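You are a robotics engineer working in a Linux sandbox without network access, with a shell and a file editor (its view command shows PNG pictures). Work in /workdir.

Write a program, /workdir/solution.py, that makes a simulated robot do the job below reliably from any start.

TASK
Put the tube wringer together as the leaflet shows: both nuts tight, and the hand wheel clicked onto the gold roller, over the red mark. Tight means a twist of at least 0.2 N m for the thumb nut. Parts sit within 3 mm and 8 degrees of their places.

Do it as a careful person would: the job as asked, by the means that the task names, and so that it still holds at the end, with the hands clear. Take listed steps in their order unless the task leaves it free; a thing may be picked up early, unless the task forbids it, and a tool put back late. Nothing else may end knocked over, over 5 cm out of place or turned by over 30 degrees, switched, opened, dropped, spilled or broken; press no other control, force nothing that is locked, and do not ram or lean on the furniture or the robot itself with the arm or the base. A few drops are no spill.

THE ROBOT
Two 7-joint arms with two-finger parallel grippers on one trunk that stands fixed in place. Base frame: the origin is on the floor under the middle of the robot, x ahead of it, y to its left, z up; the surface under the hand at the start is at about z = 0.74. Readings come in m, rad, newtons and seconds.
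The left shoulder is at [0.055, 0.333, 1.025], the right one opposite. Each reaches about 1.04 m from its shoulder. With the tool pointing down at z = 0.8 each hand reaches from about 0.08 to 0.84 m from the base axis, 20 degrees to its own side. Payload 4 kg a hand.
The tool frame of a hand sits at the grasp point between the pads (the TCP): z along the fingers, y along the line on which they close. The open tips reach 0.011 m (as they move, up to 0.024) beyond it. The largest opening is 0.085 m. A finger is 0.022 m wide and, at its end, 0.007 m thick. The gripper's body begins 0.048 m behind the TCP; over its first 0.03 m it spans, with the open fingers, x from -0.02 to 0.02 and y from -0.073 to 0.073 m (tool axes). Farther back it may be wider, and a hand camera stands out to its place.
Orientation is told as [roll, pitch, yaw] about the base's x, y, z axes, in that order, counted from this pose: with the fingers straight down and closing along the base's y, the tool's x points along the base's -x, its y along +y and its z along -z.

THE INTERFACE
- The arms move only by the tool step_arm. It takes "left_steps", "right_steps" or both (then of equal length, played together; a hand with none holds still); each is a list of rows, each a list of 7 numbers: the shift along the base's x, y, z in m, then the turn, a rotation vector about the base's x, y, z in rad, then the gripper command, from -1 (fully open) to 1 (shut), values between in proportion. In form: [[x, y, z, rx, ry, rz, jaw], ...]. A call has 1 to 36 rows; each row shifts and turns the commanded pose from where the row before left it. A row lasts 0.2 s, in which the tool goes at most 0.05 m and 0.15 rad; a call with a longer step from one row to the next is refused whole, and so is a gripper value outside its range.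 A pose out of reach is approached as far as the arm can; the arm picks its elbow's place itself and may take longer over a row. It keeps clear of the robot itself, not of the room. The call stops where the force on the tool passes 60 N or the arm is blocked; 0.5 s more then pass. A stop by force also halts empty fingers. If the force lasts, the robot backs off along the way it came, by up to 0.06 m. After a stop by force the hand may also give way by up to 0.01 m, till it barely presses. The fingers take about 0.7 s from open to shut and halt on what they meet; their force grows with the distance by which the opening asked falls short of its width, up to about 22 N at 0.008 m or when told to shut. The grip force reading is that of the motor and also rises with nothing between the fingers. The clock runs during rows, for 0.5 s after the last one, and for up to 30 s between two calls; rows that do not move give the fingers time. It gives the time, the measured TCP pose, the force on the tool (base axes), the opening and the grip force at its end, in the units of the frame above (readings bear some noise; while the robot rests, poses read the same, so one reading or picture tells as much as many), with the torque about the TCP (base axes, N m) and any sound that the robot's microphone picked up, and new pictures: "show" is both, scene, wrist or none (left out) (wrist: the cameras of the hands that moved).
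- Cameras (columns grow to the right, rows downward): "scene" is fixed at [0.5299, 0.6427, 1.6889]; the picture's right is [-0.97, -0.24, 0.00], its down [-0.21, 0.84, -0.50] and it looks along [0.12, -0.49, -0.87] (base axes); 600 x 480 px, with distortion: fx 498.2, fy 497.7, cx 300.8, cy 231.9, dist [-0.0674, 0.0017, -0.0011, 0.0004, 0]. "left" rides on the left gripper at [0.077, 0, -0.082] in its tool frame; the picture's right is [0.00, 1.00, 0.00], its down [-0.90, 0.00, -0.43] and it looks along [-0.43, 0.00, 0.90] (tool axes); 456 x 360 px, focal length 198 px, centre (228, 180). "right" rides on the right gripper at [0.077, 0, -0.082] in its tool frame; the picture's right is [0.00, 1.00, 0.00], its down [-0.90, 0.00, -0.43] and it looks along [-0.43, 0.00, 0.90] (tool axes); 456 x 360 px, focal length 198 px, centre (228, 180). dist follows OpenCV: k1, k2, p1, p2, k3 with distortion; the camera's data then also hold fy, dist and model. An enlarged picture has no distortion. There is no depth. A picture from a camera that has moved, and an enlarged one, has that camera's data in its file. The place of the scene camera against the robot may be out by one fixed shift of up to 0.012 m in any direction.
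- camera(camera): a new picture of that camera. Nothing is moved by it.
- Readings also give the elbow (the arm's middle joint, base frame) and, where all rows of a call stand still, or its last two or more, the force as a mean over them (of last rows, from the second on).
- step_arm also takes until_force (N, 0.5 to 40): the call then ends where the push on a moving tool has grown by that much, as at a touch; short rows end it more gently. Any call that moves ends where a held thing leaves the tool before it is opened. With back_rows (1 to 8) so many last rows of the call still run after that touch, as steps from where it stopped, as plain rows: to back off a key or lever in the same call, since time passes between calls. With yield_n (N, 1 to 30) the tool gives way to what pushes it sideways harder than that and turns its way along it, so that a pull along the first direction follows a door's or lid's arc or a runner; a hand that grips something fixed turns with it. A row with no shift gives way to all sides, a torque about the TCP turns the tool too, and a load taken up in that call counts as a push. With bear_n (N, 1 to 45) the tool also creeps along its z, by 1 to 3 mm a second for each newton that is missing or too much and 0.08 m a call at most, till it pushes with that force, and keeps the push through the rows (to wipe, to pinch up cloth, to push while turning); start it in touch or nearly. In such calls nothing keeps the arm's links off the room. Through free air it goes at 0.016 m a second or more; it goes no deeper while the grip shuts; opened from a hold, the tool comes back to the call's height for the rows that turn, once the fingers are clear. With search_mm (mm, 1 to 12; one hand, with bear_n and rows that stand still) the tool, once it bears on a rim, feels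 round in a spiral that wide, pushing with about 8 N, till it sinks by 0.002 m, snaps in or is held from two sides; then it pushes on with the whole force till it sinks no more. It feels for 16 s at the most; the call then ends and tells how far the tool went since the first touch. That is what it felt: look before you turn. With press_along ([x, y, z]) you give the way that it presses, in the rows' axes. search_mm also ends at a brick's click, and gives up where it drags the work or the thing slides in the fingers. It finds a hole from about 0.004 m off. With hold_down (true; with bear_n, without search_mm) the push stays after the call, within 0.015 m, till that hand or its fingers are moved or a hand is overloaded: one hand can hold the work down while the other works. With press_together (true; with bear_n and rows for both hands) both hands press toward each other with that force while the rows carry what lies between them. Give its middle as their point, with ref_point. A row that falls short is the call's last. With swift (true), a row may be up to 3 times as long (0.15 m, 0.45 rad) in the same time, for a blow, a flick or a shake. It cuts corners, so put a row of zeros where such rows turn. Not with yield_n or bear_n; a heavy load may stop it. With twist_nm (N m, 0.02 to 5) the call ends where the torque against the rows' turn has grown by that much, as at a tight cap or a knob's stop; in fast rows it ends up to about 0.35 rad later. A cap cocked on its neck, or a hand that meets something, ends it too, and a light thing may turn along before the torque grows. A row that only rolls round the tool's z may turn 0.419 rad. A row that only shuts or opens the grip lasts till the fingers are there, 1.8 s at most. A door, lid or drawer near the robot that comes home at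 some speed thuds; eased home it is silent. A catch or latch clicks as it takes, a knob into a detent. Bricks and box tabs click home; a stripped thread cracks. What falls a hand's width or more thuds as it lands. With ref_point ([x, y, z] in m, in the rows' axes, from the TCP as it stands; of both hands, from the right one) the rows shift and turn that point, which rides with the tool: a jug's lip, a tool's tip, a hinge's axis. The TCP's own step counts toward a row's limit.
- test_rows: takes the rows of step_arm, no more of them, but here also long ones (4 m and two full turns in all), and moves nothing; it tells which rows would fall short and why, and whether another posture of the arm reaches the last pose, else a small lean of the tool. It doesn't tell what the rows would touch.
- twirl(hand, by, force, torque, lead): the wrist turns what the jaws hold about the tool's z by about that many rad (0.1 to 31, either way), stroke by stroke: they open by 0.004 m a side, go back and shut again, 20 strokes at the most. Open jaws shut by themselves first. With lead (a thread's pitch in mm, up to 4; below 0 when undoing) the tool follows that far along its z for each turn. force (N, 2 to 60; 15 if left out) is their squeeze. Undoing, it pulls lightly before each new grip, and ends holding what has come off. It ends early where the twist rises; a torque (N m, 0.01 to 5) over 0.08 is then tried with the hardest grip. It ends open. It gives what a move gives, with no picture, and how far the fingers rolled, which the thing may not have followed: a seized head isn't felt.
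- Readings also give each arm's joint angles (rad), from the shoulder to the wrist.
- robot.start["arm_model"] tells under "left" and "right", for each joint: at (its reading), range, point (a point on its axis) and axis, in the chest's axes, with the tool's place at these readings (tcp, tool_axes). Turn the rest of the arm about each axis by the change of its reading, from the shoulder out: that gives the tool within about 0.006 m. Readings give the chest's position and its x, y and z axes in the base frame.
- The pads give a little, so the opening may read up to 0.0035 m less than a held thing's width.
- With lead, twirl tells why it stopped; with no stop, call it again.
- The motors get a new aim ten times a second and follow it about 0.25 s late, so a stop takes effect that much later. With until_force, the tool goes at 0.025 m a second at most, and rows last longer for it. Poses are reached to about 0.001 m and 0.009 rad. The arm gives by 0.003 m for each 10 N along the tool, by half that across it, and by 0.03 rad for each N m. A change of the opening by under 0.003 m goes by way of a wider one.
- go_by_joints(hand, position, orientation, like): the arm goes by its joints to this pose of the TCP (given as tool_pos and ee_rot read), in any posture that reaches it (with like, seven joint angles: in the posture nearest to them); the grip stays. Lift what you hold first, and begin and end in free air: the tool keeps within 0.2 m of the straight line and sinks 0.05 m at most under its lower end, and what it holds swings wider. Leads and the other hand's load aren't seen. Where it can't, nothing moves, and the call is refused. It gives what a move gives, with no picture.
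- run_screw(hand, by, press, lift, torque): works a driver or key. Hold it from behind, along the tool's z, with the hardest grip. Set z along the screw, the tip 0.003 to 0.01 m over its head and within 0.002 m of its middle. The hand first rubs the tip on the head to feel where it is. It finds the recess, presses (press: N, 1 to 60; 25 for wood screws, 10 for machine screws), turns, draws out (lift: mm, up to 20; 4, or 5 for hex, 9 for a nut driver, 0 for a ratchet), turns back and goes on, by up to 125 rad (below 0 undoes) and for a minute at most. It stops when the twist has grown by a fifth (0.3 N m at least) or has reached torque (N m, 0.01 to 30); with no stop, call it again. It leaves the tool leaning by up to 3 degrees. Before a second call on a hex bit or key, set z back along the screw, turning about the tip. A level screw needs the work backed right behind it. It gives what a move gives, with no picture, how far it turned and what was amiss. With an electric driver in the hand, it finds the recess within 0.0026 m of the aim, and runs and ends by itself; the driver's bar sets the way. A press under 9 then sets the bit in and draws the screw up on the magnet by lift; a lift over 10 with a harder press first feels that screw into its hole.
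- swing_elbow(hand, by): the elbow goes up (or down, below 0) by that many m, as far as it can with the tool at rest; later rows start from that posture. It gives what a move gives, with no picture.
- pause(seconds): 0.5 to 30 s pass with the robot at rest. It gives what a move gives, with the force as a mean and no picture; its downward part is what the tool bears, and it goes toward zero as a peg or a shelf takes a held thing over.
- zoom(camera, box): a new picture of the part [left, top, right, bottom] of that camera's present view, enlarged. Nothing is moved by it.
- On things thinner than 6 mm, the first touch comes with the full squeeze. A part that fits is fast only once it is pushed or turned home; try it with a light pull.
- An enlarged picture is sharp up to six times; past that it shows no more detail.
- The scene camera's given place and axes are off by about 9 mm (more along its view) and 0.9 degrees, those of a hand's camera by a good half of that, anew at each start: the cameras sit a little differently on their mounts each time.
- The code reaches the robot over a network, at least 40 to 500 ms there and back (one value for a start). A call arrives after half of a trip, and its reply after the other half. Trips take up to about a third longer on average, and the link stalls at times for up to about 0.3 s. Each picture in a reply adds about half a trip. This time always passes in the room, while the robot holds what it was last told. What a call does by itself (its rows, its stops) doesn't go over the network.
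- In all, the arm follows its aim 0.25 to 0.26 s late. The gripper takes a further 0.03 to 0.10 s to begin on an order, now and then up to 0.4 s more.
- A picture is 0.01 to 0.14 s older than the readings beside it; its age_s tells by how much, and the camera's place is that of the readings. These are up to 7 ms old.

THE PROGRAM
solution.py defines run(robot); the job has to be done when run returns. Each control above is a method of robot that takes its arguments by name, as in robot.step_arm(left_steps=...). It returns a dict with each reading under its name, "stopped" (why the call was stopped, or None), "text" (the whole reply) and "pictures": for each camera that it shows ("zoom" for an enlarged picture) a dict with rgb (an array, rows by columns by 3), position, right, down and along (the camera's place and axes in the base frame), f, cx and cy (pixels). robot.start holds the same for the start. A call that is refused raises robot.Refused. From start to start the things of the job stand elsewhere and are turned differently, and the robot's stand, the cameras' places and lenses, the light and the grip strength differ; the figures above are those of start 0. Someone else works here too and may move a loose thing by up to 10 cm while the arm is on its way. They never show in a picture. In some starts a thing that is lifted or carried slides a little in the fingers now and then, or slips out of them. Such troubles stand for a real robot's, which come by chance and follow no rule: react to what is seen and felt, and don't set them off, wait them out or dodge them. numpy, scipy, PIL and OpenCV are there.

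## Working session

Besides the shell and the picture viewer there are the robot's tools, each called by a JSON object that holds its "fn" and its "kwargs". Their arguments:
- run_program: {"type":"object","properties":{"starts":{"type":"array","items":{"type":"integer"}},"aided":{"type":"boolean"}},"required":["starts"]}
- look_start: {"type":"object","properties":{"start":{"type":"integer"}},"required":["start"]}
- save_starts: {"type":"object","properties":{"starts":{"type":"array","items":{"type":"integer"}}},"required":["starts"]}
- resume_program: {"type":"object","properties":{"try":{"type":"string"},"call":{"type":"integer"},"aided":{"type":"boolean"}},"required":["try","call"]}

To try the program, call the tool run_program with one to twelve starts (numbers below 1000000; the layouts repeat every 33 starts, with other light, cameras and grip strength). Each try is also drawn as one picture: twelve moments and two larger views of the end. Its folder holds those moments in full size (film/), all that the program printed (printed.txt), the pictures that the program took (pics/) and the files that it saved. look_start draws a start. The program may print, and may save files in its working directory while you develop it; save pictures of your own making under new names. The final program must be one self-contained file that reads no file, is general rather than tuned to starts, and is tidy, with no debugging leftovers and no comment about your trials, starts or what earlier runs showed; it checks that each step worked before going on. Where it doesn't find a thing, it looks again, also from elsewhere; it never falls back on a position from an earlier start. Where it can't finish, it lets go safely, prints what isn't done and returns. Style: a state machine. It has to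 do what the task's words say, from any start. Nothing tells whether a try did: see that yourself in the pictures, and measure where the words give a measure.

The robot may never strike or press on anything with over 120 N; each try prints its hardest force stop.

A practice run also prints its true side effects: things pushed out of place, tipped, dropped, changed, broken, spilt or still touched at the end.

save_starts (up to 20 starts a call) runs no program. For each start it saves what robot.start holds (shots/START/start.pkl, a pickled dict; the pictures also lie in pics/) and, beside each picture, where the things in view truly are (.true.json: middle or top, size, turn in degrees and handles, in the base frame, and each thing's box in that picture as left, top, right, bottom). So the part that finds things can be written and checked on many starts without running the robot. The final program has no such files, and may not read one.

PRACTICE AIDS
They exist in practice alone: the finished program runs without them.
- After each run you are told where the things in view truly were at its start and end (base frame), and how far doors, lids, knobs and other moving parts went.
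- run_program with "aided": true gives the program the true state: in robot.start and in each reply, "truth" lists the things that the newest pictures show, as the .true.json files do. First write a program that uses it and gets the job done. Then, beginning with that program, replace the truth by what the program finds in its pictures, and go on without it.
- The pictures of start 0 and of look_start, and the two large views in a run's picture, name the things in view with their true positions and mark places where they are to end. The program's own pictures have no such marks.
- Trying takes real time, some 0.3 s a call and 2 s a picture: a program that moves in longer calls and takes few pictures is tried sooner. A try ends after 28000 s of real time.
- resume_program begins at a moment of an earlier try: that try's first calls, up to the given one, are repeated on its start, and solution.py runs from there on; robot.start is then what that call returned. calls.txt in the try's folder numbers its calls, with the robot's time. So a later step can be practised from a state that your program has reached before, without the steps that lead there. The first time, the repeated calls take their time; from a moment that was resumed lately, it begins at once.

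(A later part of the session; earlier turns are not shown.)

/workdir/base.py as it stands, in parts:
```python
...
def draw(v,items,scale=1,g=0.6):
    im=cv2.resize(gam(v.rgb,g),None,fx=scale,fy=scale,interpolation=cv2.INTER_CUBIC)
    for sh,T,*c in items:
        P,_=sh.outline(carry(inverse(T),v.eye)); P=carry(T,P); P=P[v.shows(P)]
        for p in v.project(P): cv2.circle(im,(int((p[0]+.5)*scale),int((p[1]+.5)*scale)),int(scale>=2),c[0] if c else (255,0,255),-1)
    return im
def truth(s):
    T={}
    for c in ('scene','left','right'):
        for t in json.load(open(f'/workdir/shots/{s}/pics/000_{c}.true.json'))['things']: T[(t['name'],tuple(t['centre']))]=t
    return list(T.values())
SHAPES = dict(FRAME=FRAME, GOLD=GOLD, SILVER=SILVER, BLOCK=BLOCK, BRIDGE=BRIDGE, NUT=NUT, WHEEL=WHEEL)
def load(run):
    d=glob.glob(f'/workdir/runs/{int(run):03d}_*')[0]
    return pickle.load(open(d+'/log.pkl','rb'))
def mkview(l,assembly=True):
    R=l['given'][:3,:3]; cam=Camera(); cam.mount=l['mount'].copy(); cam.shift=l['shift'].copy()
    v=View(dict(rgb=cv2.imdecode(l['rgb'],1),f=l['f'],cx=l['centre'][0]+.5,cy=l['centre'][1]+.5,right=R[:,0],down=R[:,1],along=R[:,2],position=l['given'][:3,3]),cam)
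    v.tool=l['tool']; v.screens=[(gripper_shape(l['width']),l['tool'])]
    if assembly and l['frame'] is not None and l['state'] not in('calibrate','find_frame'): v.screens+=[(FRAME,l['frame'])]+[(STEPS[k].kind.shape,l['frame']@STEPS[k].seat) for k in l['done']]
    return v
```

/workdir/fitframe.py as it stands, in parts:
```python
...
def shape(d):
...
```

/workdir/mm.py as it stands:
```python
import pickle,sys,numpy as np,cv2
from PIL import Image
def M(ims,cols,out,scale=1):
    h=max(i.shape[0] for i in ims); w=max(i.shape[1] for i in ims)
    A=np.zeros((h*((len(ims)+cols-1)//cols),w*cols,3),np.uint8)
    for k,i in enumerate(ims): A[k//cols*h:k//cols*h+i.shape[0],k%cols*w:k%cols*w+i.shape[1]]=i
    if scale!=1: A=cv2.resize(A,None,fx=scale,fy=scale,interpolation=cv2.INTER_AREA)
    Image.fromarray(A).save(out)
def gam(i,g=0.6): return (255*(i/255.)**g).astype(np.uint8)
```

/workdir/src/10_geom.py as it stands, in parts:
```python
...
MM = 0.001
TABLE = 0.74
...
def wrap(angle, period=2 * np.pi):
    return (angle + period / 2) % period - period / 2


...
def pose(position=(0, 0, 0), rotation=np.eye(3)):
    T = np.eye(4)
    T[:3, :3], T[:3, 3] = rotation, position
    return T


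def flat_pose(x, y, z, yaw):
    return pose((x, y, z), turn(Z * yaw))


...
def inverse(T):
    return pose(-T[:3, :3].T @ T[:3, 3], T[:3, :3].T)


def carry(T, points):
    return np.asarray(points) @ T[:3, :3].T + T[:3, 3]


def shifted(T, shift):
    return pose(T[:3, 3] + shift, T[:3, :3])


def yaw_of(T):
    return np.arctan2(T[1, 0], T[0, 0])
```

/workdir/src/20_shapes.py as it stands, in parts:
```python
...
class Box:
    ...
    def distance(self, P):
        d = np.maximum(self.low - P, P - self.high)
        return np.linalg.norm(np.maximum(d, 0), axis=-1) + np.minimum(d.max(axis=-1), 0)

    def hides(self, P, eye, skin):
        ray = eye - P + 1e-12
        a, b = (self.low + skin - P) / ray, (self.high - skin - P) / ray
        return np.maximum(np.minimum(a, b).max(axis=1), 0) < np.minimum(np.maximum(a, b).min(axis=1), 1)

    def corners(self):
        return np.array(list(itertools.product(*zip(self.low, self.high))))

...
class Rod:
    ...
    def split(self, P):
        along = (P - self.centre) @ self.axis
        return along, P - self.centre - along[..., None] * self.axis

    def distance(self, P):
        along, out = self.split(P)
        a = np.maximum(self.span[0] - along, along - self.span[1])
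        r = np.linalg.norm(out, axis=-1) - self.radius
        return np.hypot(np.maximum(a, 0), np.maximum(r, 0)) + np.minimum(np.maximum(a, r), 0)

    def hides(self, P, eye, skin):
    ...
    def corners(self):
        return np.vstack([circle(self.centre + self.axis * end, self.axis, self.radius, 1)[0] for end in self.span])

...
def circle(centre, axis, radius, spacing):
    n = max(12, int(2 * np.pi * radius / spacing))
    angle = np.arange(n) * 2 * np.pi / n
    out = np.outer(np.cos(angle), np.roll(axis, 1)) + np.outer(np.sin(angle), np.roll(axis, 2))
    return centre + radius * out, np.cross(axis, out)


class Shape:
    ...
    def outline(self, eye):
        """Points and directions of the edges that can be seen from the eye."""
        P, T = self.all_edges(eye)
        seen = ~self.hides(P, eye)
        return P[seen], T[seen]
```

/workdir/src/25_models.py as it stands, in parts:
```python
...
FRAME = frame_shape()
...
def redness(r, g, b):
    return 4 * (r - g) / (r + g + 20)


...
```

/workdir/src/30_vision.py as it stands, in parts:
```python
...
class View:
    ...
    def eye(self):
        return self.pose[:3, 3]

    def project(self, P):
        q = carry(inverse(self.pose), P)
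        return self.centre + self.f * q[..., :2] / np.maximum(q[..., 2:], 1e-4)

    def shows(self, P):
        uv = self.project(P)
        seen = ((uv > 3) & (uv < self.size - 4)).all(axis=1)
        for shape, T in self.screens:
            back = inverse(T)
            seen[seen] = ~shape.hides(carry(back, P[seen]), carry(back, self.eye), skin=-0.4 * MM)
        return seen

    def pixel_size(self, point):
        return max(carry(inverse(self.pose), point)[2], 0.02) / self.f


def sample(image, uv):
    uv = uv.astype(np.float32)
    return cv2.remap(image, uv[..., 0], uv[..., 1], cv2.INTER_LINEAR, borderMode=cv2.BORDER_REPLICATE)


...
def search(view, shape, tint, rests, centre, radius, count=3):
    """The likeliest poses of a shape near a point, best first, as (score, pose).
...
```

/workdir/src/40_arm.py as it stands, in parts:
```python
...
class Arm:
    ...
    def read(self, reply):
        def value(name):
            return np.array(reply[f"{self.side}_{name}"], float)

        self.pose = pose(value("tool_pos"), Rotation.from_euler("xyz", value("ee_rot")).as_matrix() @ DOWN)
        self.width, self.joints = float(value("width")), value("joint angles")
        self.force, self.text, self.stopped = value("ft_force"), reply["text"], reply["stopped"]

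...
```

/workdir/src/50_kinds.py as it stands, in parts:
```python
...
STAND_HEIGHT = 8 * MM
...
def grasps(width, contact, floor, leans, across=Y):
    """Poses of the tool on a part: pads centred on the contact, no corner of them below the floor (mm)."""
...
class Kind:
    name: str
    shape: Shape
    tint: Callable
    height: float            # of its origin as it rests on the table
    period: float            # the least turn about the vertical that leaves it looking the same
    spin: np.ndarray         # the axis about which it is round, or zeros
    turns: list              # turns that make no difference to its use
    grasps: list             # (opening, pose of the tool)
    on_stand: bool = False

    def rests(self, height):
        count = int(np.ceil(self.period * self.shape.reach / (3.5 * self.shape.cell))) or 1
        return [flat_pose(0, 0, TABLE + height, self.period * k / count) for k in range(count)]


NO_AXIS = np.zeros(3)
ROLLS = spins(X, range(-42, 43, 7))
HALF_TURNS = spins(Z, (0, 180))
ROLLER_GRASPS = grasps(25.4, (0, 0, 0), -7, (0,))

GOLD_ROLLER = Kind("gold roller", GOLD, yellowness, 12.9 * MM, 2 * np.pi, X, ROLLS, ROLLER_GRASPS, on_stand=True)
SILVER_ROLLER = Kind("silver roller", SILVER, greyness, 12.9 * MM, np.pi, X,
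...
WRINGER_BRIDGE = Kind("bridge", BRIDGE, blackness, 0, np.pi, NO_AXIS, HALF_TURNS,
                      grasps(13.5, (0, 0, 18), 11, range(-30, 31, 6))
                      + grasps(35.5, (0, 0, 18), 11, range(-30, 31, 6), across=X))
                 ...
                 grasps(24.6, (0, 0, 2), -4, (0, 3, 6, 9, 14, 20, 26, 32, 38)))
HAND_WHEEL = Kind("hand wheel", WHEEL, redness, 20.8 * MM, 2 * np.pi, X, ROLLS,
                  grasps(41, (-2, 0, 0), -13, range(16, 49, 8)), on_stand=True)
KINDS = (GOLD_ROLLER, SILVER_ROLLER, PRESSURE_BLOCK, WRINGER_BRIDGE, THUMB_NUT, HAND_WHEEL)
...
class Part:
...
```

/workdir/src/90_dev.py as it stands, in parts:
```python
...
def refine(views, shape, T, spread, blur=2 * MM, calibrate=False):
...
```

View /workdir/tmp/a.png

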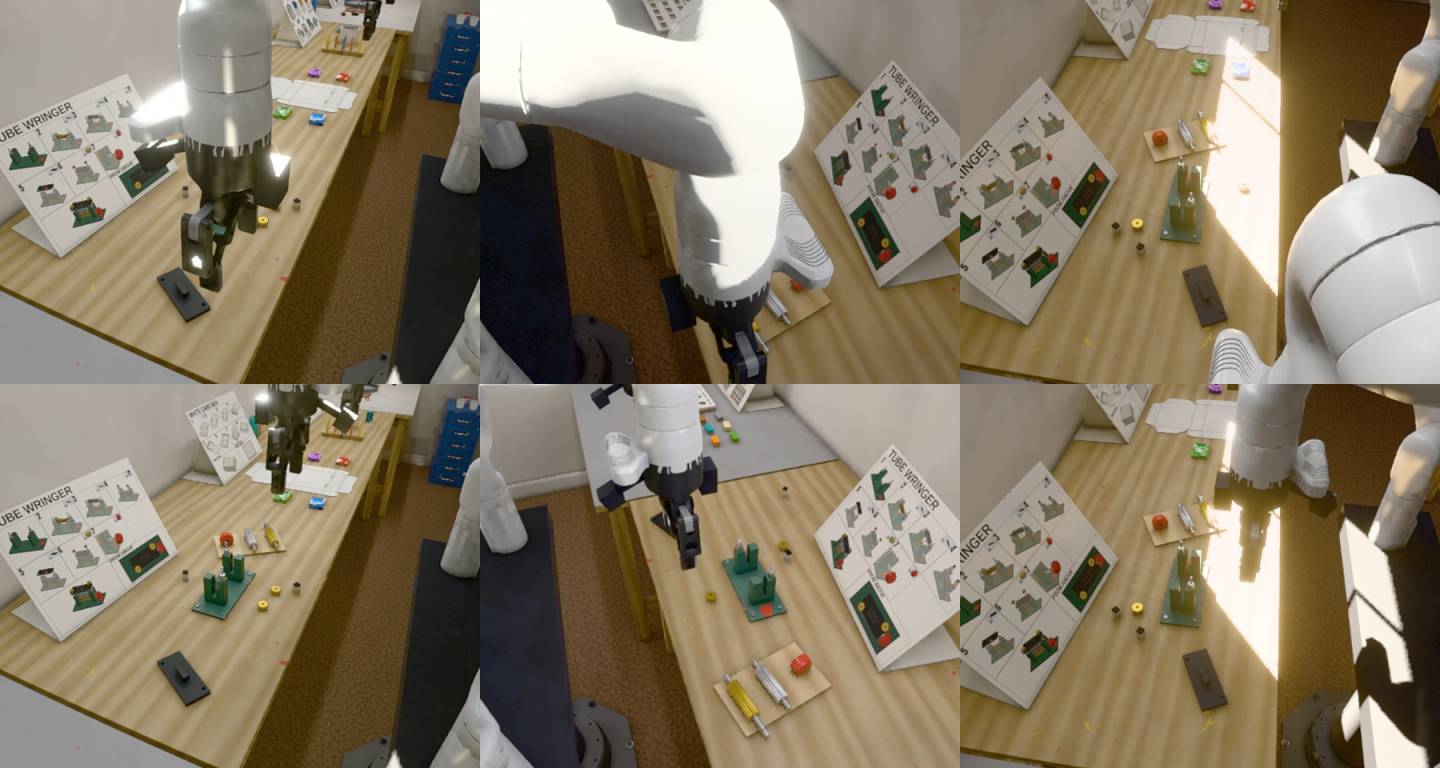

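```bash
cd /workdir && python3 - <<'E'
import re
s=open('base.py').read()
s=s.replace('''def load(run):
    d=glob.glob(f'/workdir/runs/{int(run):03d}_*')[0]
''','''def rundir(run):
    r,_,s=str(run).partition(':')
    return glob.glob(f'/workdir/runs/{int(r):03d}_start'+(s or '*'))[0]
def load(run):
    d=rundir(run)
''')
s+='''
def true_parts(s):
    T=truth(s); out=[]
    yaw = np.radians(next(t['yaw'] for t in T if t['name'] == 'silver roller') - 97.6)
    for t in T:
        k = next((k for k in KINDS if k.name in t['name']), None)
        if k is None: continue
        P = flat_pose(*t['centre'], yaw if k.on_stand else np.radians(t['yaw']))
        if k is GOLD_ROLLER: P = P @ pose((-0.011, 0, 0))
        if k is WRINGER_BRIDGE: P[2, 3] = TABLE
        out.append(Part(k,P,1))
    return out
'''
open('base.py','w').write(s)
E
python3 - <<'E'
from base import *
ims=[]
for s in (0,6,10,16):
    L=load(f'9:{s}'); P=true_parts(s)
    V=[mkview(l) for l in L if l['state']=='survey']
    print(s,len(V),[round(v.pixel_size(np.r_[v.eye[:2],TABLE])*1000,2) for v in V])
    ims+=[gam(v.rgb,.8) for v in V]+[np.zeros((360,456,3),np.uint8)]*(6-len(V))
M(ims,6,'tmp/a.png',0.7)
E
```

```text
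0 6 [np.float64(0.96), np.float64(0.9), np.float64(0.91), np.float64(0.96), np.float64(0.92), np.float64(0.93)]
6 6 [np.float64(0.89), np.float64(0.89), np.float64(0.89), np.float64(0.92), np.float64(0.89), np.float64(0.89)]
10 6 [np.float64(0.89), np.float64(0.9), np.float64(0.9), np.float64(0.89), np.float64(0.89), np.float64(0.89)]
16 6 [np.float64(0.94), np.float64(0.9), np.float64(0.9), np.float64(0.95), np.float64(0.89), np.float64(0.93)]
```

View /workdir/tmp/a.png

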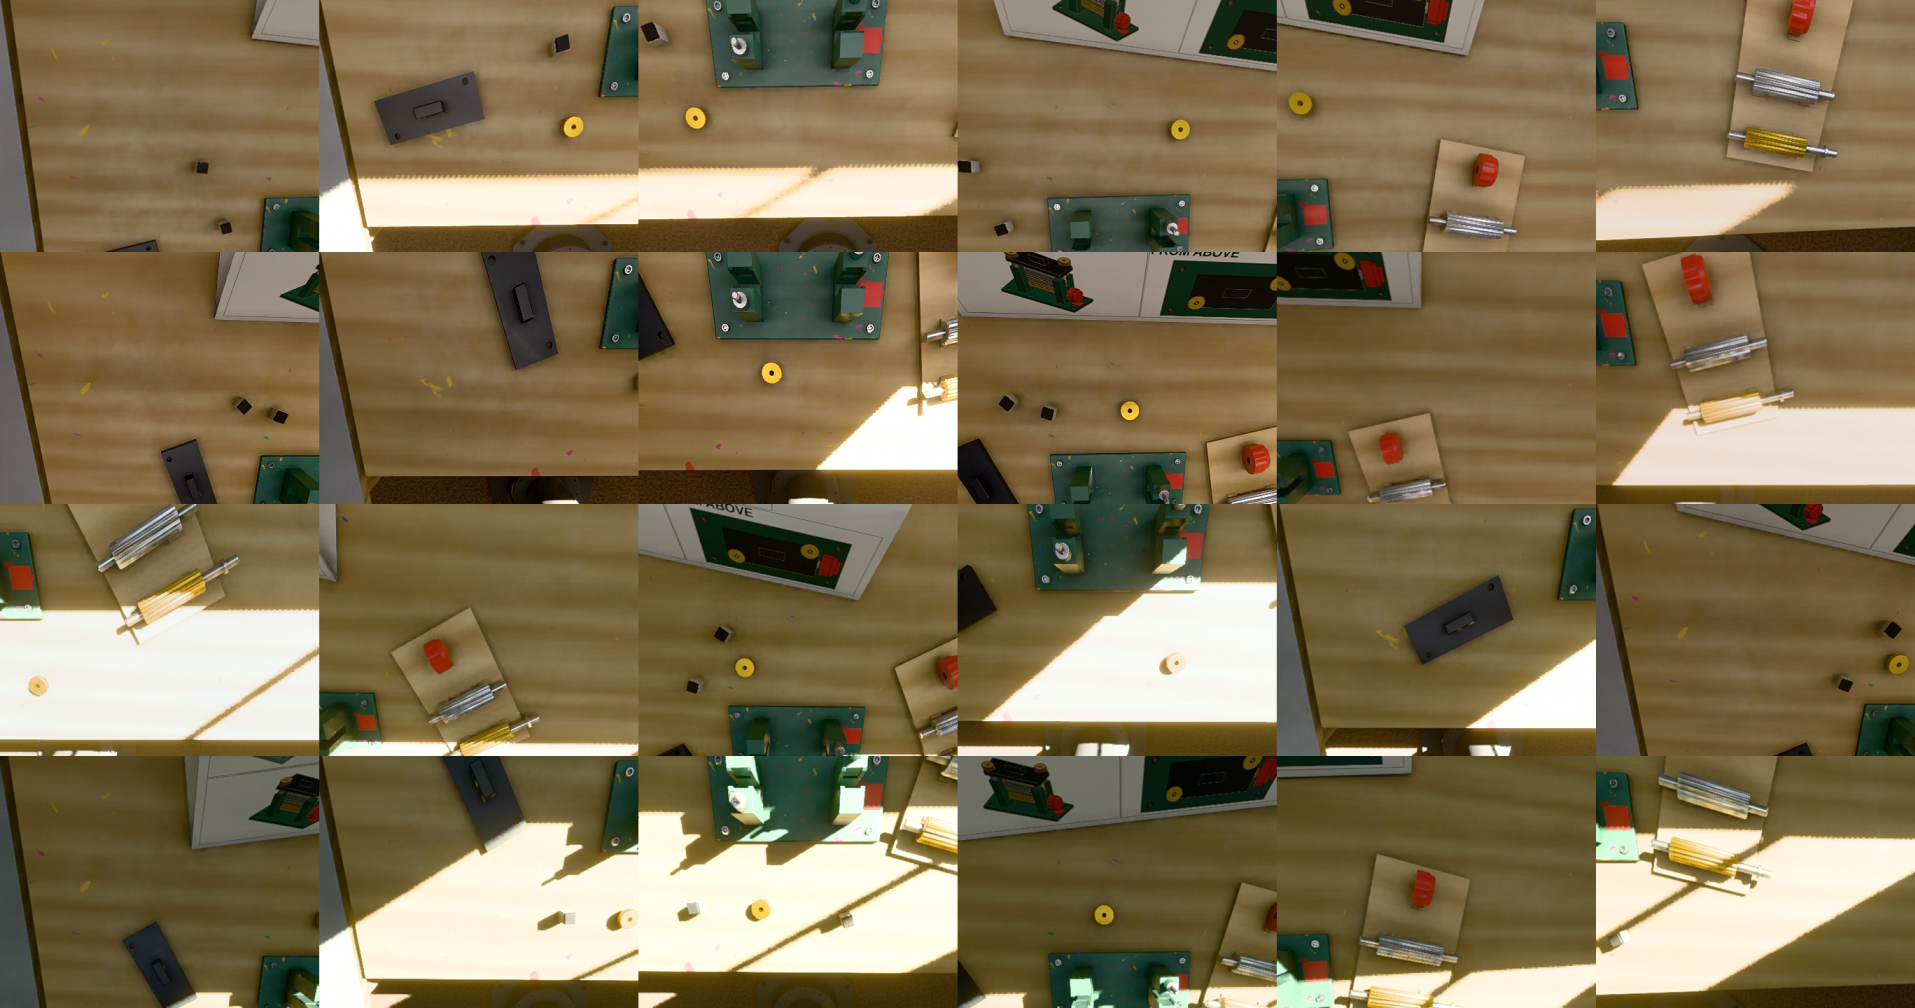

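```bash
cd /workdir && cat > t5.py <<'E'
from base import *
import sys
def feats(view,kind,T):
    sh=kind.shape
    P,_=sh.outline(carry(inverse(T),view.eye)); P=carry(T,P); vis=view.shows(P).mean()
    uv=view.project(carry(T,sh.coloured)); m=np.zeros(view.rgb.shape[:2],np.uint8)
    cv2.fillConvexPoly(m,cv2.convexHull(np.round(uv).astype(np.int32)),1)
    k=max(1,int(0.0015/view.pixel_size(T[:3,3])))
    inn=cv2.erode(m,np.ones((2*k+1,2*k+1),np.uint8))>0
    m=np.zeros_like(m); cv2.fillConvexPoly(m,cv2.convexHull(np.round(view.project(carry(T,sh.corners))).astype(np.int32)),1)
    ring=(cv2.dilate(m,np.ones((8*k+1,8*k+1),np.uint8))-cv2.dilate(m,np.ones((2*k+1,2*k+1),np.uint8)))>0
    return vis,view.rgb[inn],view.rgb[ring]
out=[]
for run,s in [('8',1)]+[(f'9:{s}',s) for s in (0,2,3,5,6,8,10,12,13,16)]:
    L=load(run); P=true_parts(s); t0=time.time()
    for vi,l in enumerate(L):
        if l['state']!='survey': continue
        v=mkview(l); c=v.eye+v.pose[:3,2]*(TABLE-v.eye[2])/v.pose[2,2]
        for kind in KINDS:
            hs=[kind.height + STAND_HEIGHT, kind.height] if kind.on_stand else [kind.height]
            for sc,T in search(v,kind.shape,kind.tint,kind.rests(hs[0]),c,0.2,4):
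                for hi,h in enumerate(hs):
                    slid = shifted(T, (T[:3, 3] - v.eye) * (TABLE + h - T[2, 3]) / (T[2, 3] - v.eye[2]))
                    spread = np.r_[0.005, 0.005, 0, np.array([0, 0, 0.2]) * (1 - kind.spin)]
                    T2,sup=refine([v],kind.shape,slid,spread,1.5*kind.shape.cell)
                    err=min(np.linalg.norm(T2[:3,3]-p.pose[:3,3]) for p in P if p.kind is kind)
                    vis,inn,ring=feats(v,kind,T2)
                    out.append(dict(run=run,s=s,vi=vi,kind=kind.name,sc=sc,sup=sup,err=err,hi=hi,T=T2,vis=vis,inn=inn,ring=ring,fr=carry(inverse(l['frame']),T2[:3,3])))
    print(run,time.time()-t0,flush=True)
pickle.dump(out,open('tmp/cands.pkl','wb'))
E
python3 t5.py
```

```text
8 71.18268704414368
9:0 73.36829853057861
9:2 66.18869042396545
9:3 63.82347249984741
9:5 61.75828218460083
9:6 64.09900259971619
9:8 68.02783942222595
9:10 70.93064999580383
Still running in the background as job /tmp/bash_jobs.1000/0152bef82a74 (pid 2228).
```

```bash
cd /workdir && sleep 200; cat > t6.py <<'E'
from base import *
C=pickle.load(open('tmp/cands.pkl','rb'))
def tl(ring):
    if len(ring)==0: return 0
    r,g,b=ring.astype(float).T
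    return np.mean(((r>=g-3)&((r-b)>0.2*r)&(r>25))|(np.minimum(r,g)>235))
for kind in KINDS:
    print('==',kind.name)
    c=[x for x in C if x['kind']==kind.name and x['hi']==0 and len(x['inn'])]
    good=[x for x in c if x['err']<0.005]; bad=[x for x in c if x['err']>0.015]
    f=lambda x:f"s{x['s']} v{x['vi']} sc{x['sc']:.2f} sup{x['sup']:.2f} vis{x['vis']:.2f} in{np.median(x['inn'],0).astype(int)} ring{tl(x['ring']):.2f} e{x['err']*1000:.1f} at{np.round(x['fr'][:2],2)}"
    print(len(good),'good; mid',sum(0.005<=x['err']<=0.015 for x in c),'sup pct',np.percentile([x['sup'] for x in good],[0,10,50,90]),'sc',np.percentile([x['sc'] for x in good],[0,10,50,90]),'ring',np.percentile([tl(x['ring']) for x in good],[0,10,50]),'err',np.percentile([x['err']*1000 for x in good],[50,90,100]))
    for x in sorted([x for x in good if x['vis']>0.6],key=lambda x:x['sup'])[:3]: print('  G',f(x))
    for x in sorted([x for x in bad if x['vis']>0.6 and tl(x['ring'])>0.5],key=lambda x:-x['sup'])[:5]: print('  B',f(x))
E
cat /tmp/bash_jobs.1000/0152bef82a74/stdout | tail -3; python3 t6.py
```

```text
9:12 62.58427691459656
9:13 66.00215530395508
9:16 63.74319648742676
== gold roller
14 good; mid 3 sup pct [0.5178 0.5234 0.7316 0.7857] sc [0.5265 0.5875 0.8279 0.8757] ring [0.7783 0.949  0.9987] err [1.2029 3.8839 4.7994]
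  G s1 v9 sc0.88 sup0.52 vis1.00 in[110  84   9] ring0.95 e4.8 at[0.22 0.01]
  G s2 v9 sc0.53 sup0.52 vis0.77 in[122  94  10] ring0.99 e2.4 at[ 0.27 -0.03]
  G s3 v10 sc0.87 sup0.53 vis1.00 in[151 113  21] ring1.00 e3.6 at[ 0.19 -0.12]
  B s16 v8 sc0.54 sup0.48 vis0.89 in[102  84  35] ring0.70 e55.2 at[0.16 0.01]
  B s16 v9 sc0.62 sup0.46 vis1.00 in[92 74 26] ring0.83 e47.2 at[0.19 0.01]
  B s1 v5 sc0.35 sup0.43 vis0.60 in[96 77 45] ring0.64 e294.9 at[-0.07  0.06]
  B s16 v7 sc0.48 sup0.42 vis0.80 in[87 69 22] ring0.51 e272.7 at[-0.09 -0.04]
  B s13 v7 sc0.52 sup0.42 vis0.81 in[138 116  74] ring0.61 e358.5 at[-0.19 -0.2 ]
== silver roller
13 good; mid 4 sup pct [0.5172 0.6494 0.7059 0.7961] sc [0.6677 0.7557 0.8505 0.9554] ring [0.7674 0.8082 1.    ] err [2.9535 4.4929 4.9649]
  G s3 v10 sc0.86 sup0.52 vis1.00 in[159 156 152] ring1.00 e5.0 at[ 0.19 -0.06]
  G s2 v9 sc0.86 sup0.64 vis1.00 in[91 89 81] ring0.83 e3.7 at[0.23 0.03]
  G s0 v10 sc0.92 sup0.68 vis1.00 in[112 109 111] ring1.00 e0.9 at[ 0.28 -0.02]
  B s2 v8 sc0.43 sup0.87 vis1.00 in[107  81   5] ring0.98 e64.7 at[ 0.27 -0.03]
  B s6 v10 sc0.35 sup0.67 vis1.00 in[230 186 137] ring0.74 e66.8 at[ 0.22 -0.1 ]
  B s8 v6 sc0.51 sup0.62 vis0.97 in[155 131  59] ring0.96 e62.4 at[ 0.26 -0.  ]
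  B s8 v5 sc0.47 sup0.56 vis0.73 in[34 34 32] ring0.78 e254.7 at[ 0.19 -0.22]
  B s12 v8 sc0.43 sup0.55 vis1.00 in[115  92  52] ring0.97 e79.1 at[ 0.26 -0.15]
== pressure block
32 good; mid 2 sup pct [0.6221 0.6494 0.757  0.8768] sc [0.4863 0.6994 0.8813 1.0098] ring [0.9886 1.     1.    ] err [0.9477 1.8232 2.7228]
  G s10 v8 sc0.86 sup0.62 vis1.00 in[10  6  2] ring1.00 e0.9 at[-0.14  0.08]
  G s2 v11 sc0.98 sup0.64 vis1.00 in[12 11  7] ring1.00 e1.0 at[ 0.07 -0.17]
  G s2 v8 sc0.80 sup0.64 vis1.00 in[11  9  5] ring1.00 e1.8 at[ 0.07 -0.17]
  B s0 v10 sc0.58 sup0.78 vis1.00 in[86 68 44] ring0.89 e485.1 at[ 0.32 -0.1 ]
  B s3 v10 sc0.47 sup0.77 vis1.00 in[149 131 103] ring0.79 e362.8 at[ 0.25 -0.06]
  B s6 v10 sc0.47 sup0.75 vis1.00 in[233 206 176] ring0.91 e393.0 at[ 0.25 -0.09]
  B s3 v7 sc0.47 sup0.74 vis1.00 in[169 168 160] ring0.69 e297.4 at[ 0.17 -0.05]
  B s8 v5 sc0.53 sup0.73 vis1.00 in[143 116  13] ring0.92 e222.8 at[ 0.22 -0.04]
== bridge
13 good; mid 2 sup pct [0.7451 0.7609 0.8247 0.8829] sc [0.661  0.7048 0.9498 1.0174] ring [0.9784 1.     1.    ] err [0.9551 1.4374 1.5977]
  G s6 v8 sc0.68 sup0.75 vis0.63 in[9 7 9] ring1.00 e1.1 at[-0.2  0. ]
  G s13 v5 sc0.95 sup0.76 vis1.00 in[55 55 51] ring1.00 e0.3 at[-0.21  0.14]
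  G s8 v9 sc0.96 sup0.77 vis1.00 in[112 113 106] ring1.00 e0.9 at[-0.31 -0.06]
  B s8 v7 sc0.41 sup0.64 vis0.82 in[218 184 132] ring1.00 e505.2 at[0.17 0.1 ]
  B s6 v8 sc0.40 sup0.61 vis0.79 in[147 102  56] ring1.00 e398.1 at[0.19 0.05]
  B s3 v8 sc0.35 sup0.61 vis0.78 in[201 155 101] ring1.00 e498.4 at[0.2  0.03]
  B s1 v8 sc0.31 sup0.57 vis0.87 in[114  92  59] ring1.00 e449.0 at[0.2  0.05]
  B s13 v9 sc0.36 sup0.56 vis0.92 in[164 136  92] ring1.00 e480.2 at[ 0.24 -0.02]
== thumb nut
31 good; mid 5 sup pct [0.6766 0.7312 0.8147 0.9029] sc [0.6846 0.8421 1.2452 1.3314] ring [0.8039 1.     1.    ] err [1.1649 1.8406 3.9809]
  G s3 v9 sc0.90 sup0.68 vis0.69 in[176 135  23] ring1.00 e1.5 at[0.05 0.13]
  G s10 v9 sc0.79 sup0.68 vis1.00 in[247 231 202] ring1.00 e1.4 at[ 0.08 -0.13]
  G s13 v9 sc0.68 sup0.71 vis0.76 in[179 142  21] ring1.00 e0.8 at[0.05 0.08]
  B s3 v9 sc0.49 sup0.60 vis1.00 in[150  30   7] ring1.00 e172.9 at[0.19 0.03]
  B s12 v9 sc0.49 sup0.60 vis1.00 in[95 17  2] ring1.00 e266.3 at[0.24 0.01]
  B s8 v6 sc0.52 sup0.60 vis1.00 in[221 194 141] ring0.81 e251.2 at[ 0.3  -0.01]
  B s8 v5 sc0.57 sup0.60 vis1.00 in[147 119  15] ring0.93 e175.8 at[ 0.23 -0.04]
  B s13 v10 sc0.40 sup0.59 vis1.00 in[128 101  12] ring0.95 e227.0 at[ 0.14 -0.12]
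== hand wheel
11 good; mid 6 sup pct [0.4743 0.5901 0.6683 0.7916] sc [0.6631 0.7802 0.8454 0.8759] ring [1. 1. 1.] err [1.1189 2.609  4.8454]
  G s2 v10 sc0.66 sup0.47 vis0.81 in[101  24   2] ring1.00 e4.8 at[0.19 0.08]
  G s16 v9 sc0.85 sup0.59 vis1.00 in[105  20   3] ring1.00 e0.8 at[0.21 0.09]
  G s3 v9 sc0.85 sup0.61 vis1.00 in[169  34  14] ring1.00 e2.6 at[0.19 0.02]
  B s0 v10 sc0.65 sup0.77 vis1.00 in[127  96  15] ring0.95 e140.7 at[ 0.29 -0.09]
  B s5 v10 sc0.62 sup0.73 vis1.00 in[142 103  10] ring0.97 e138.6 at[ 0.27 -0.08]
  B s3 v7 sc0.59 sup0.73 vis0.80 in[175 136  29] ring0.94 e141.1 at[ 0.18 -0.12]
  B s3 v10 sc0.51 sup0.72 vis1.00 in[191 187 185] ring0.64 e80.8 at[ 0.21 -0.06]
  B s16 v8 sc0.58 sup0.72 vis1.00 in[117 110  86] ring0.88 e76.1 at[0.18 0.03]
```

```bash
cd /workdir && cat > t7.py <<'E'
from base import *
L=load('9:16'); l=[l for l in L if l['state']=='survey'][3]
v=mkview(l); c=v.eye+v.pose[:3,2]*(TABLE-v.eye[2])/v.pose[2,2]
print(cv2.getNumThreads())
for kind in KINDS:
    t=time.process_time(); r=kind.rests(kind.height); f=search(v,kind.shape,kind.tint,r,c,0.2,4); t1=time.process_time()
    for sc,T in f: refine([v],kind.shape,T,np.r_[0.005,0.005,0,0,0,.2],2*MM)
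    print(kind.name,len(r),round(t1-t,2),round(time.process_time()-t1,2))
import cProfile,pstats
pr=cProfile.Profile(); pr.enable()
for kind in KINDS: search(v,kind.shape,kind.tint,kind.rests(kind.height),c,0.2,4)
pr.disable(); pstats.Stats(pr).sort_stats('tottime').print_stats(6)
E
python3 t7.py | cut -c1-150
cat > t6.py <<'E'
from base import *
C=pickle.load(open('tmp/cands.pkl','rb'))
def tl(ring):
    if len(ring)==0: return 0
    r,g,b=ring.astype(float).T
    return np.mean(((r>=g-3)&((r-b)>0.2*r)&(r>25))|(np.minimum(r,g)>235))
K={k.name:k for k in KINDS}
for s in sorted({x['s'] for x in C}):
    c=[x for x in C if x['s']==s and x['hi']==0 and x['vis']>0.6 and tl(x['ring'])>0.6 and FRAME.distance(x['fr'])>0.012]
    for x in c: x['t']=(x['sc']+x['sup'])/2
    kept=[]
    for x in sorted(c,key=lambda x:-x['t']):
        if all(K[o['kind']].shape.distance(carry(inverse(o['T']),x['T'][:3,3]))>0.008 for o in kept): kept.append(x)
    print(s,' '.join(f"{'' if x['err']<0.008 else '*'}{x['kind'].split()[-1][:3] if 'roller' not in x['kind'] else x['kind'][:3]}{x['t']:.2f}" for x in kept[:11]))
E
python3 t6.py
```

```text
2
gold roller 75 3.81 0.31
silver roller 28 0.92 0.26
pressure block 8 0.45 0.24
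bridge 32 1.26 0.34
thumb nut 1 0.16 0.27
hand wheel 28 1.02 0.29
         635899 function calls in 8.978 seconds

   Ordered by: internal time
   List reduced from 166 to 6 due to restriction <6>

   ncalls  tottime  percall  cumtime  percall filename:lineno(function)
     1412    5.488    0.004    5.488    0.004 {matchTemplate}
    16938    0.370    0.000    0.370    0.000 {method 'reduce' of 'numpy.ufunc' objects}
      706    0.180    0.000    2.663    0.004 /workdir/src/30_vision.py:143(stencils)
     1384    0.167    0.000    0.364    0.000 /workdir/src/20_shapes.py:49(hides)
        6    0.154    0.026    8.970    1.495 /workdir/src/30_vision.py:164(search)


0 nut1.06 nut1.04 blo0.95 bri0.95 whe0.87 blo0.85 sil0.80 gol0.80 *whe0.52 *whe0.50 *sil0.48
1 nut1.11 nut1.09 bri0.94 blo0.91 blo0.82 sil0.77 whe0.73 gol0.70 *whe0.53 *blo0.49 *sil0.48
2 nut1.11 nut1.09 bri0.93 blo0.91 blo0.81 whe0.76 gol0.75 sil0.75 *blo0.55 *blo0.55 *bri0.49
3 nut1.08 nut1.03 bri0.91 blo0.90 blo0.78 whe0.73 gol0.70 sil0.69 *bri0.53 *sil0.49 *bri0.48
5 nut1.05 nut1.02 blo0.89 bri0.88 sil0.84 gol0.82 blo0.79 whe0.69 *sil0.50 *sil0.49 *sil0.48
6 nut1.12 nut1.09 blo0.94 blo0.87 whe0.83 bri0.81 sil0.75 gol0.64 *blo0.53 *blo0.52 *nut0.51
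8 nut1.05 blo0.92 gol0.90 bri0.87 blo0.86 sil0.85 nut0.83 whe0.79 *nut0.56 *bri0.54 *whe0.53
10 nut1.05 nut0.94 bri0.92 *blo0.83 gol0.82 *blo0.79 sil0.77 whe0.76 *blo0.62 *blo0.62 *blo0.56
12 nut1.11 nut1.02 blo0.95 bri0.86 sil0.78 whe0.74 gol0.71 *blo0.48 *bri0.47 *sil0.47 *bri0.46
13 nut1.11 nut1.07 blo0.95 blo0.94 bri0.85 sil0.84 whe0.82 gol0.79 *whe0.60 *whe0.54 *nut0.52
16 nut1.11 nut0.99 sil0.85 bri0.84 whe0.72 blo0.69 *gol0.63 *blo0.62 *whe0.55 *sil0.53 *blo0.52
```

```bash
cd /workdir && cat > t8.py <<'E'
from base import *
C=pickle.load(open('tmp/cands.pkl','rb')); K={k.name:k for k in KINDS}
ims=[]
for s,kn,n in ((10,'pressure block',5),(16,'pressure block',4),(16,'gold roller',3)):
    L=load(f'9:{s}'); P=true_parts(s)
    for x in sorted([x for x in C if x['s']==s and x['kind']==kn and x['hi']==0 and x['vis']>.6 and FRAME.distance(x['fr'])>0.012],key=lambda x:-x['sc']-x['sup'])[:n]:
        v=mkview(L[x['vi']]); print(s,x['vi'],kn,round(x['sc'],2),round(x['sup'],2),round(x['err']*1000,1),x['fr'])
        im=draw(v,[(K[kn].shape,x['T'])],3 if 'gold' in kn else 6,g=0.9); sc=3 if 'gold' in kn else 6
        u=(v.project(x['T'][:3,3])*sc).astype(int); im=cv2.copyMakeBorder(im,300,300,300,300,0)
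        ims.append(im[u[1]+120:u[1]+480,u[0]+60:u[0]+540])
M(ims,4,'tmp/a.png',0.8)
E
python3 t8.py
```

```text
10 11 pressure block 0.89 0.78 9.9 [-0.1318  0.0851  0.015 ]
10 11 pressure block 0.89 0.68 13.1 [-0.0847  0.1536  0.015 ]
10 8 pressure block 0.8 0.72 0.6 [-0.0943  0.1438  0.015 ]
10 8 pressure block 0.86 0.62 0.9 [-0.1396  0.0777  0.015 ]
10 6 pressure block 0.59 0.66 369.1 [ 0.2093 -0.0665  0.015 ]
16 7 pressure block 0.55 0.84 1.2 [ 0.0658 -0.1377  0.015 ]
16 7 pressure block 0.54 0.7 15.3 [-0.1457 -0.1301  0.015 ]
16 10 pressure block 0.51 0.7 0.7 [ 0.0666 -0.1375  0.015 ]
16 6 pressure block 0.49 0.66 0.6 [-0.1331 -0.122   0.015 ]
16 10 gold roller 0.71 0.55 11.6 [ 0.1786 -0.052   0.0209]
16 9 gold roller 0.62 0.46 47.2 [0.1881 0.0059 0.0209]
16 8 gold roller 0.54 0.48 55.2 [0.1572 0.0088 0.0209]
```

View /workdir/tmp/a.png

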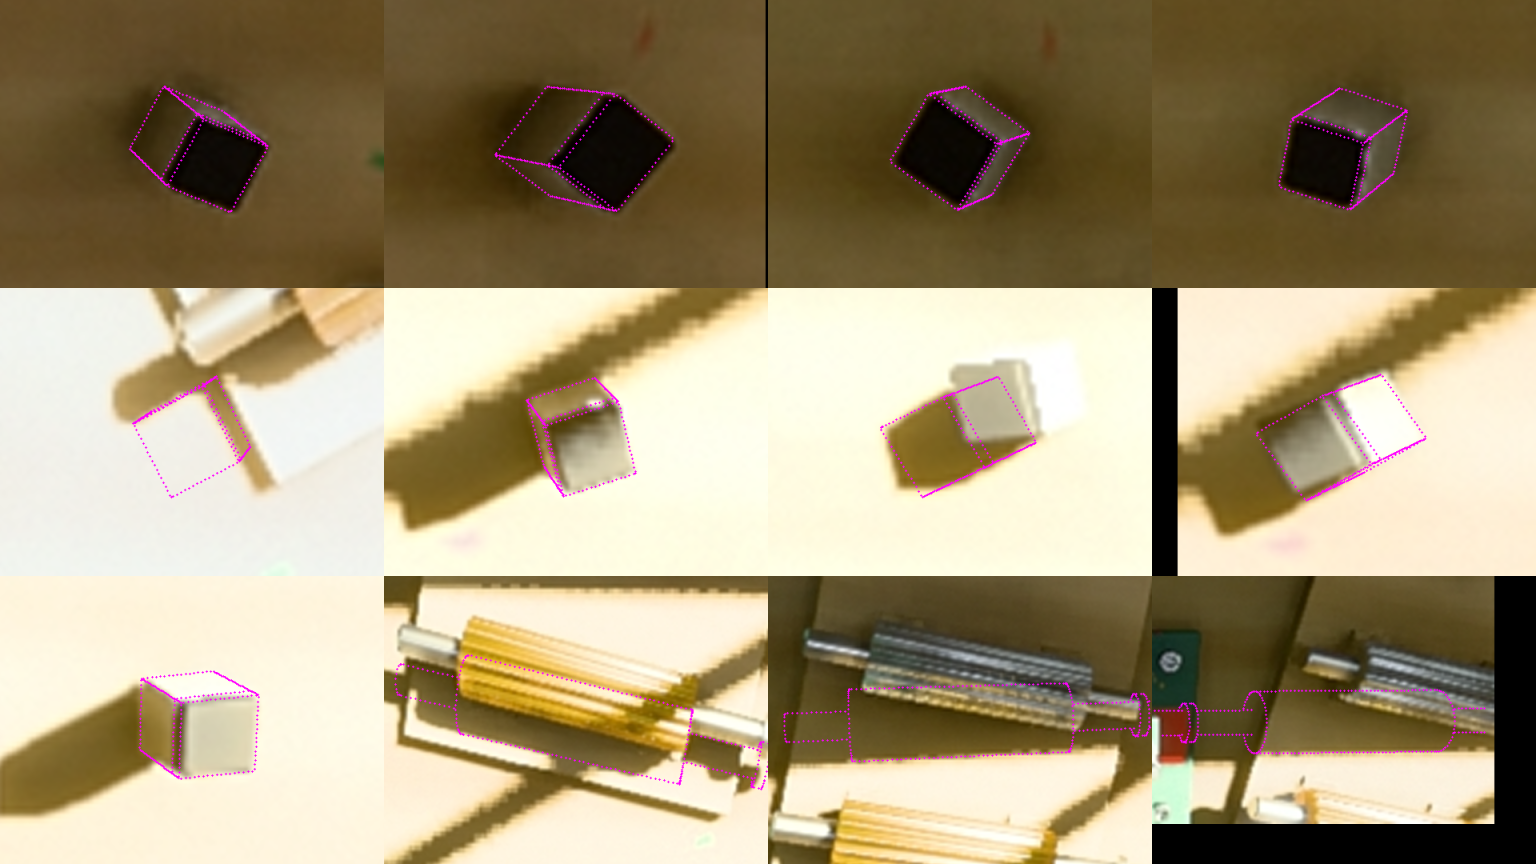

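```bash
cd /workdir && cp -r src tmp/src_v1 && python3 - <<'E'
p='src/50_kinds.py'; s=open(p).read()
s=s.replace('''    on_stand: bool = False

    def rests(self, height):
        count = int(np.ceil(self.period * self.shape.reach / (3.5 * self.shape.cell))) or 1
        return [flat_pose(0, 0, TABLE + height, self.period * k / count) for k in range(count)]
''','''    on_stand: bool = False
    two_ended: bool = False

    def rests(self, height):
        count = int(np.ceil(self.period * self.shape.reach / (3.5 * self.shape.cell))) or 1
        return [flat_pose(0, 0, TABLE + height, self.period * k / count) for k in range(count)]

    def nearest(self, T, other):
        """The equivalent of a pose that is turned most like another."""
        return max((T @ S for S in self.turns), key=lambda option: np.sum(option[:3, :3] * other[:3, :3]))
''')
s=s.replace('''    period: float            # the least turn about the vertical that leaves it looking the same''','''    period: float            # the least turn about the vertical that leaves it looking much the same''')
s=s.replace('''12.9 * MM, 2 * np.pi, X, ROLLS, ROLLER_GRASPS, on_stand=True)''','''12.9 * MM, np.pi, X, ROLLS, ROLLER_GRASPS,
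                   on_stand=True, two_ended=True)''')
s=s.replace('''20.8 * MM, 2 * np.pi, X, ROLLS,
                  grasps(41, (-2, 0, 0), -13, range(16, 49, 8)), on_stand=True)''','''20.8 * MM, np.pi, X, ROLLS,
                  grasps(41, (-2, 0, 0), -13, range(16, 49, 8)), on_stand=True, two_ended=True)''')
open(p,'w').write(s)
E
cat > src/55_parts.py <<'E'


# ---------------------------------------------------------------- finding parts in a view

def around(T, shape, margin):
    """Corners of a box round a shape at a pose, for framing it in a picture."""
    low, high = shape.corners.min(axis=0) - margin, shape.corners.max(axis=0) + margin
    return carry(T, np.array(list(itertools.product(*zip(low, high)))))


def colours_at(view, points):
    return sample(view.rgb, view.project(points)[None])[0].astype(float).T


def red_mark_seen(views, frame):
    """How red the place of the mark looks if the frame stands so."""
    points = carry(frame, np.array([(x, y, 8.3) for x in range(74, 97, 4) for y in range(-9, 10, 6)]) * MM)
    values = [np.zeros(1)]
    for view in views:
        seen = view.shows(points) & ~FRAME.hides(carry(inverse(frame), points), carry(inverse(frame), view.eye))
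        if seen.any():
            values.append(redness(*colours_at(view, points[seen])))
    return np.concatenate(values).mean()


def lies_on_table(view, shape, T):
    """Whether most of a part is in view, with wood round it: a part drawn in the leaflet has none."""
    outline = carry(T, shape.outline(carry(inverse(T), view.eye))[0])
    ring = circle(T[:3, 3], Z, shape.reach + 5 * MM, 2 * MM)[0]
    ring = ring[view.shows(ring)]
    if view.shows(outline).mean() < 0.6 or not len(ring):
        return False
    r, g, b = colours_at(view, ring)
    return np.mean(((r > g - 4) & (r - b > 0.22 * r)) | (g > 235)) > 0.5


def spot_parts(view, kind, centre, radius, count=3):
    """Parts of a kind that a view shows near a point, best first."""
    heights = [kind.height + STAND_HEIGHT, kind.height] if kind.on_stand else [kind.height]
    spread = np.r_[5 * MM, 5 * MM, 0, 0.2 * Z * (1 - kind.spin)]
    parts = []
    for match, T in search(view, kind.shape, kind.tint, kind.rests(heights[0]), centre, radius, count):
        fits = []
        for height, end in itertools.product(heights, HALF_TURNS[:1 + kind.two_ended]):
            along_sight = (T[:3, 3] - view.eye) * (TABLE + height - T[2, 3]) / (T[2, 3] - view.eye[2])
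            fits.append(refine([view], kind.shape, shifted(T, along_sight) @ end, spread, 1.5 * kind.shape.cell))
        T, support = max(fits, key=lambda fit: fit[1])
        if lies_on_table(view, kind.shape, T):
            parts.append(Part(kind, T, (match + support) / 2))
    return sorted(parts, key=lambda part: -part.score)
E
cat > t9.py <<'E'
from base import *
import sys
rng=np.random.default_rng(0)
res={k.name:[] for k in KINDS}
for run,s in [('8',1)]+[(f'9:{s}',s) for s in (0,2,3,5,6,8,10,12,13,16)]:
    L=load(run); P=true_parts(s)
    for vi,l in enumerate(L):
        if l['state']!='approach': continue
        v=mkview(l); name,T0,T1,_=l['fits'][0]; kind=next(k for k in KINDS if k.shape is SHAPES[name])
        v.screens=v.screens[:2]
        p=min((p for p in P if p.kind is kind),key=lambda p:np.linalg.norm(p.pose[:3,3]-T1[:3,3]))
        f=spot_parts(v,kind,T0[:3,3]+np.r_[rng.normal(0,.005,2),0],0.025)
        if not f: res[kind.name].append(f's{s}:NONE'); continue
        d=(f[0].pose[:3,3]-p.pose[:3,3])*1000; dy=np.degrees(wrap(yaw_of(f[0].pose)-yaw_of(p.pose),(kind.period*(1+kind.two_ended)) or 1e-9))
        bad='*' if np.linalg.norm(d)>2.5 or abs(dy)>3 else ''
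        res[kind.name].append(f"{bad}s{s}:{f[0].score:.2f}"+(f"/{f[1].score:.2f}" if len(f)>1 else '')+(f" {np.round(d,1)} {dy:.0f}" if bad else ''))
for k,v in res.items(): print(k,' '.join(v))
E
time python3 t9.py
```

```text
gold roller s1:0.74 s0:0.69 s2:0.73 s3:0.77 s5:0.71 s6:0.67 s8:0.79 s10:0.75 s12:0.75 s13:0.64 s16:NONE
silver roller s1:0.74 s0:0.85/0.29 s2:0.67 s3:0.85 s5:0.81/0.26 s6:0.80/0.29 s8:0.88 *s10:0.72 [ 0.4 -0.2 -8.1] -0 s12:0.87 s13:0.80/0.34 s16:0.73
pressure block s1:0.85/0.32 s1:0.91/0.27 s0:0.89/0.27 s0:0.97/0.29 s2:0.92/0.28 s2:0.93/0.27 s3:0.93 s3:0.93/0.32 s5:0.97/0.26 s5:0.91/0.31 s6:0.94/0.30 s6:0.92 s8:0.95/0.31 s8:0.91/0.33 s10:0.93/0.37 s10:0.97 s12:0.94/0.18 s12:0.94 s13:0.90 s13:0.96/0.27 s16:0.70/0.26 s16:0.82/0.40
bridge s1:0.76 s0:0.76 s2:0.76/0.21 s3:0.87 s5:0.79 s6:0.77 s8:0.83 s10:0.82 s12:0.81 s13:0.84 s16:0.74
thumb nut s1:0.81/0.15 s1:0.86 s0:0.80 s0:1.03 s2:0.94 s2:0.89 s3:0.98 s3:0.99 s5:0.89 s5:0.73/0.36 s6:0.79 s6:0.93 s8:0.99 s8:0.93 s10:0.92 s10:0.99 s12:0.96 s12:0.91 s13:0.98 s13:0.82 s16:0.94 s16:0.79
hand wheel s1:0.78/0.42 s0:0.80/0.36 s2:0.78 s3:0.78/0.41 s5:0.77/0.41 s6:0.77/0.41 s8:0.78/0.37 s10:0.75/0.44 s12:0.75/0.41 s13:0.76/0.67 s16:0.74/0.31
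real	0m36.834s
user	0m35.651s
sys	0m0.682s
```

```bash
cd /workdir && cat > t8.py <<'E'
from base import *
ims=[]
for run,n in (('9:16','GOLD'),('9:10','SILVER'),('9:6','GOLD'),('9:13','WHEEL'),('9:2','SILVER'),('9:8','WHEEL')):
    l=next(l for l in load(run) if l['state']=='approach' and l['fits'][0][0]==n); v=mkview(l); v.screens=v.screens[:2]
    im=draw(v,[(SHAPES[n],l['fits'][0][2])],2,0.8); ims.append(im)
M(ims,3,'tmp/a.png',0.72)
E
python3 t8.py
```

```text
(no output)
```

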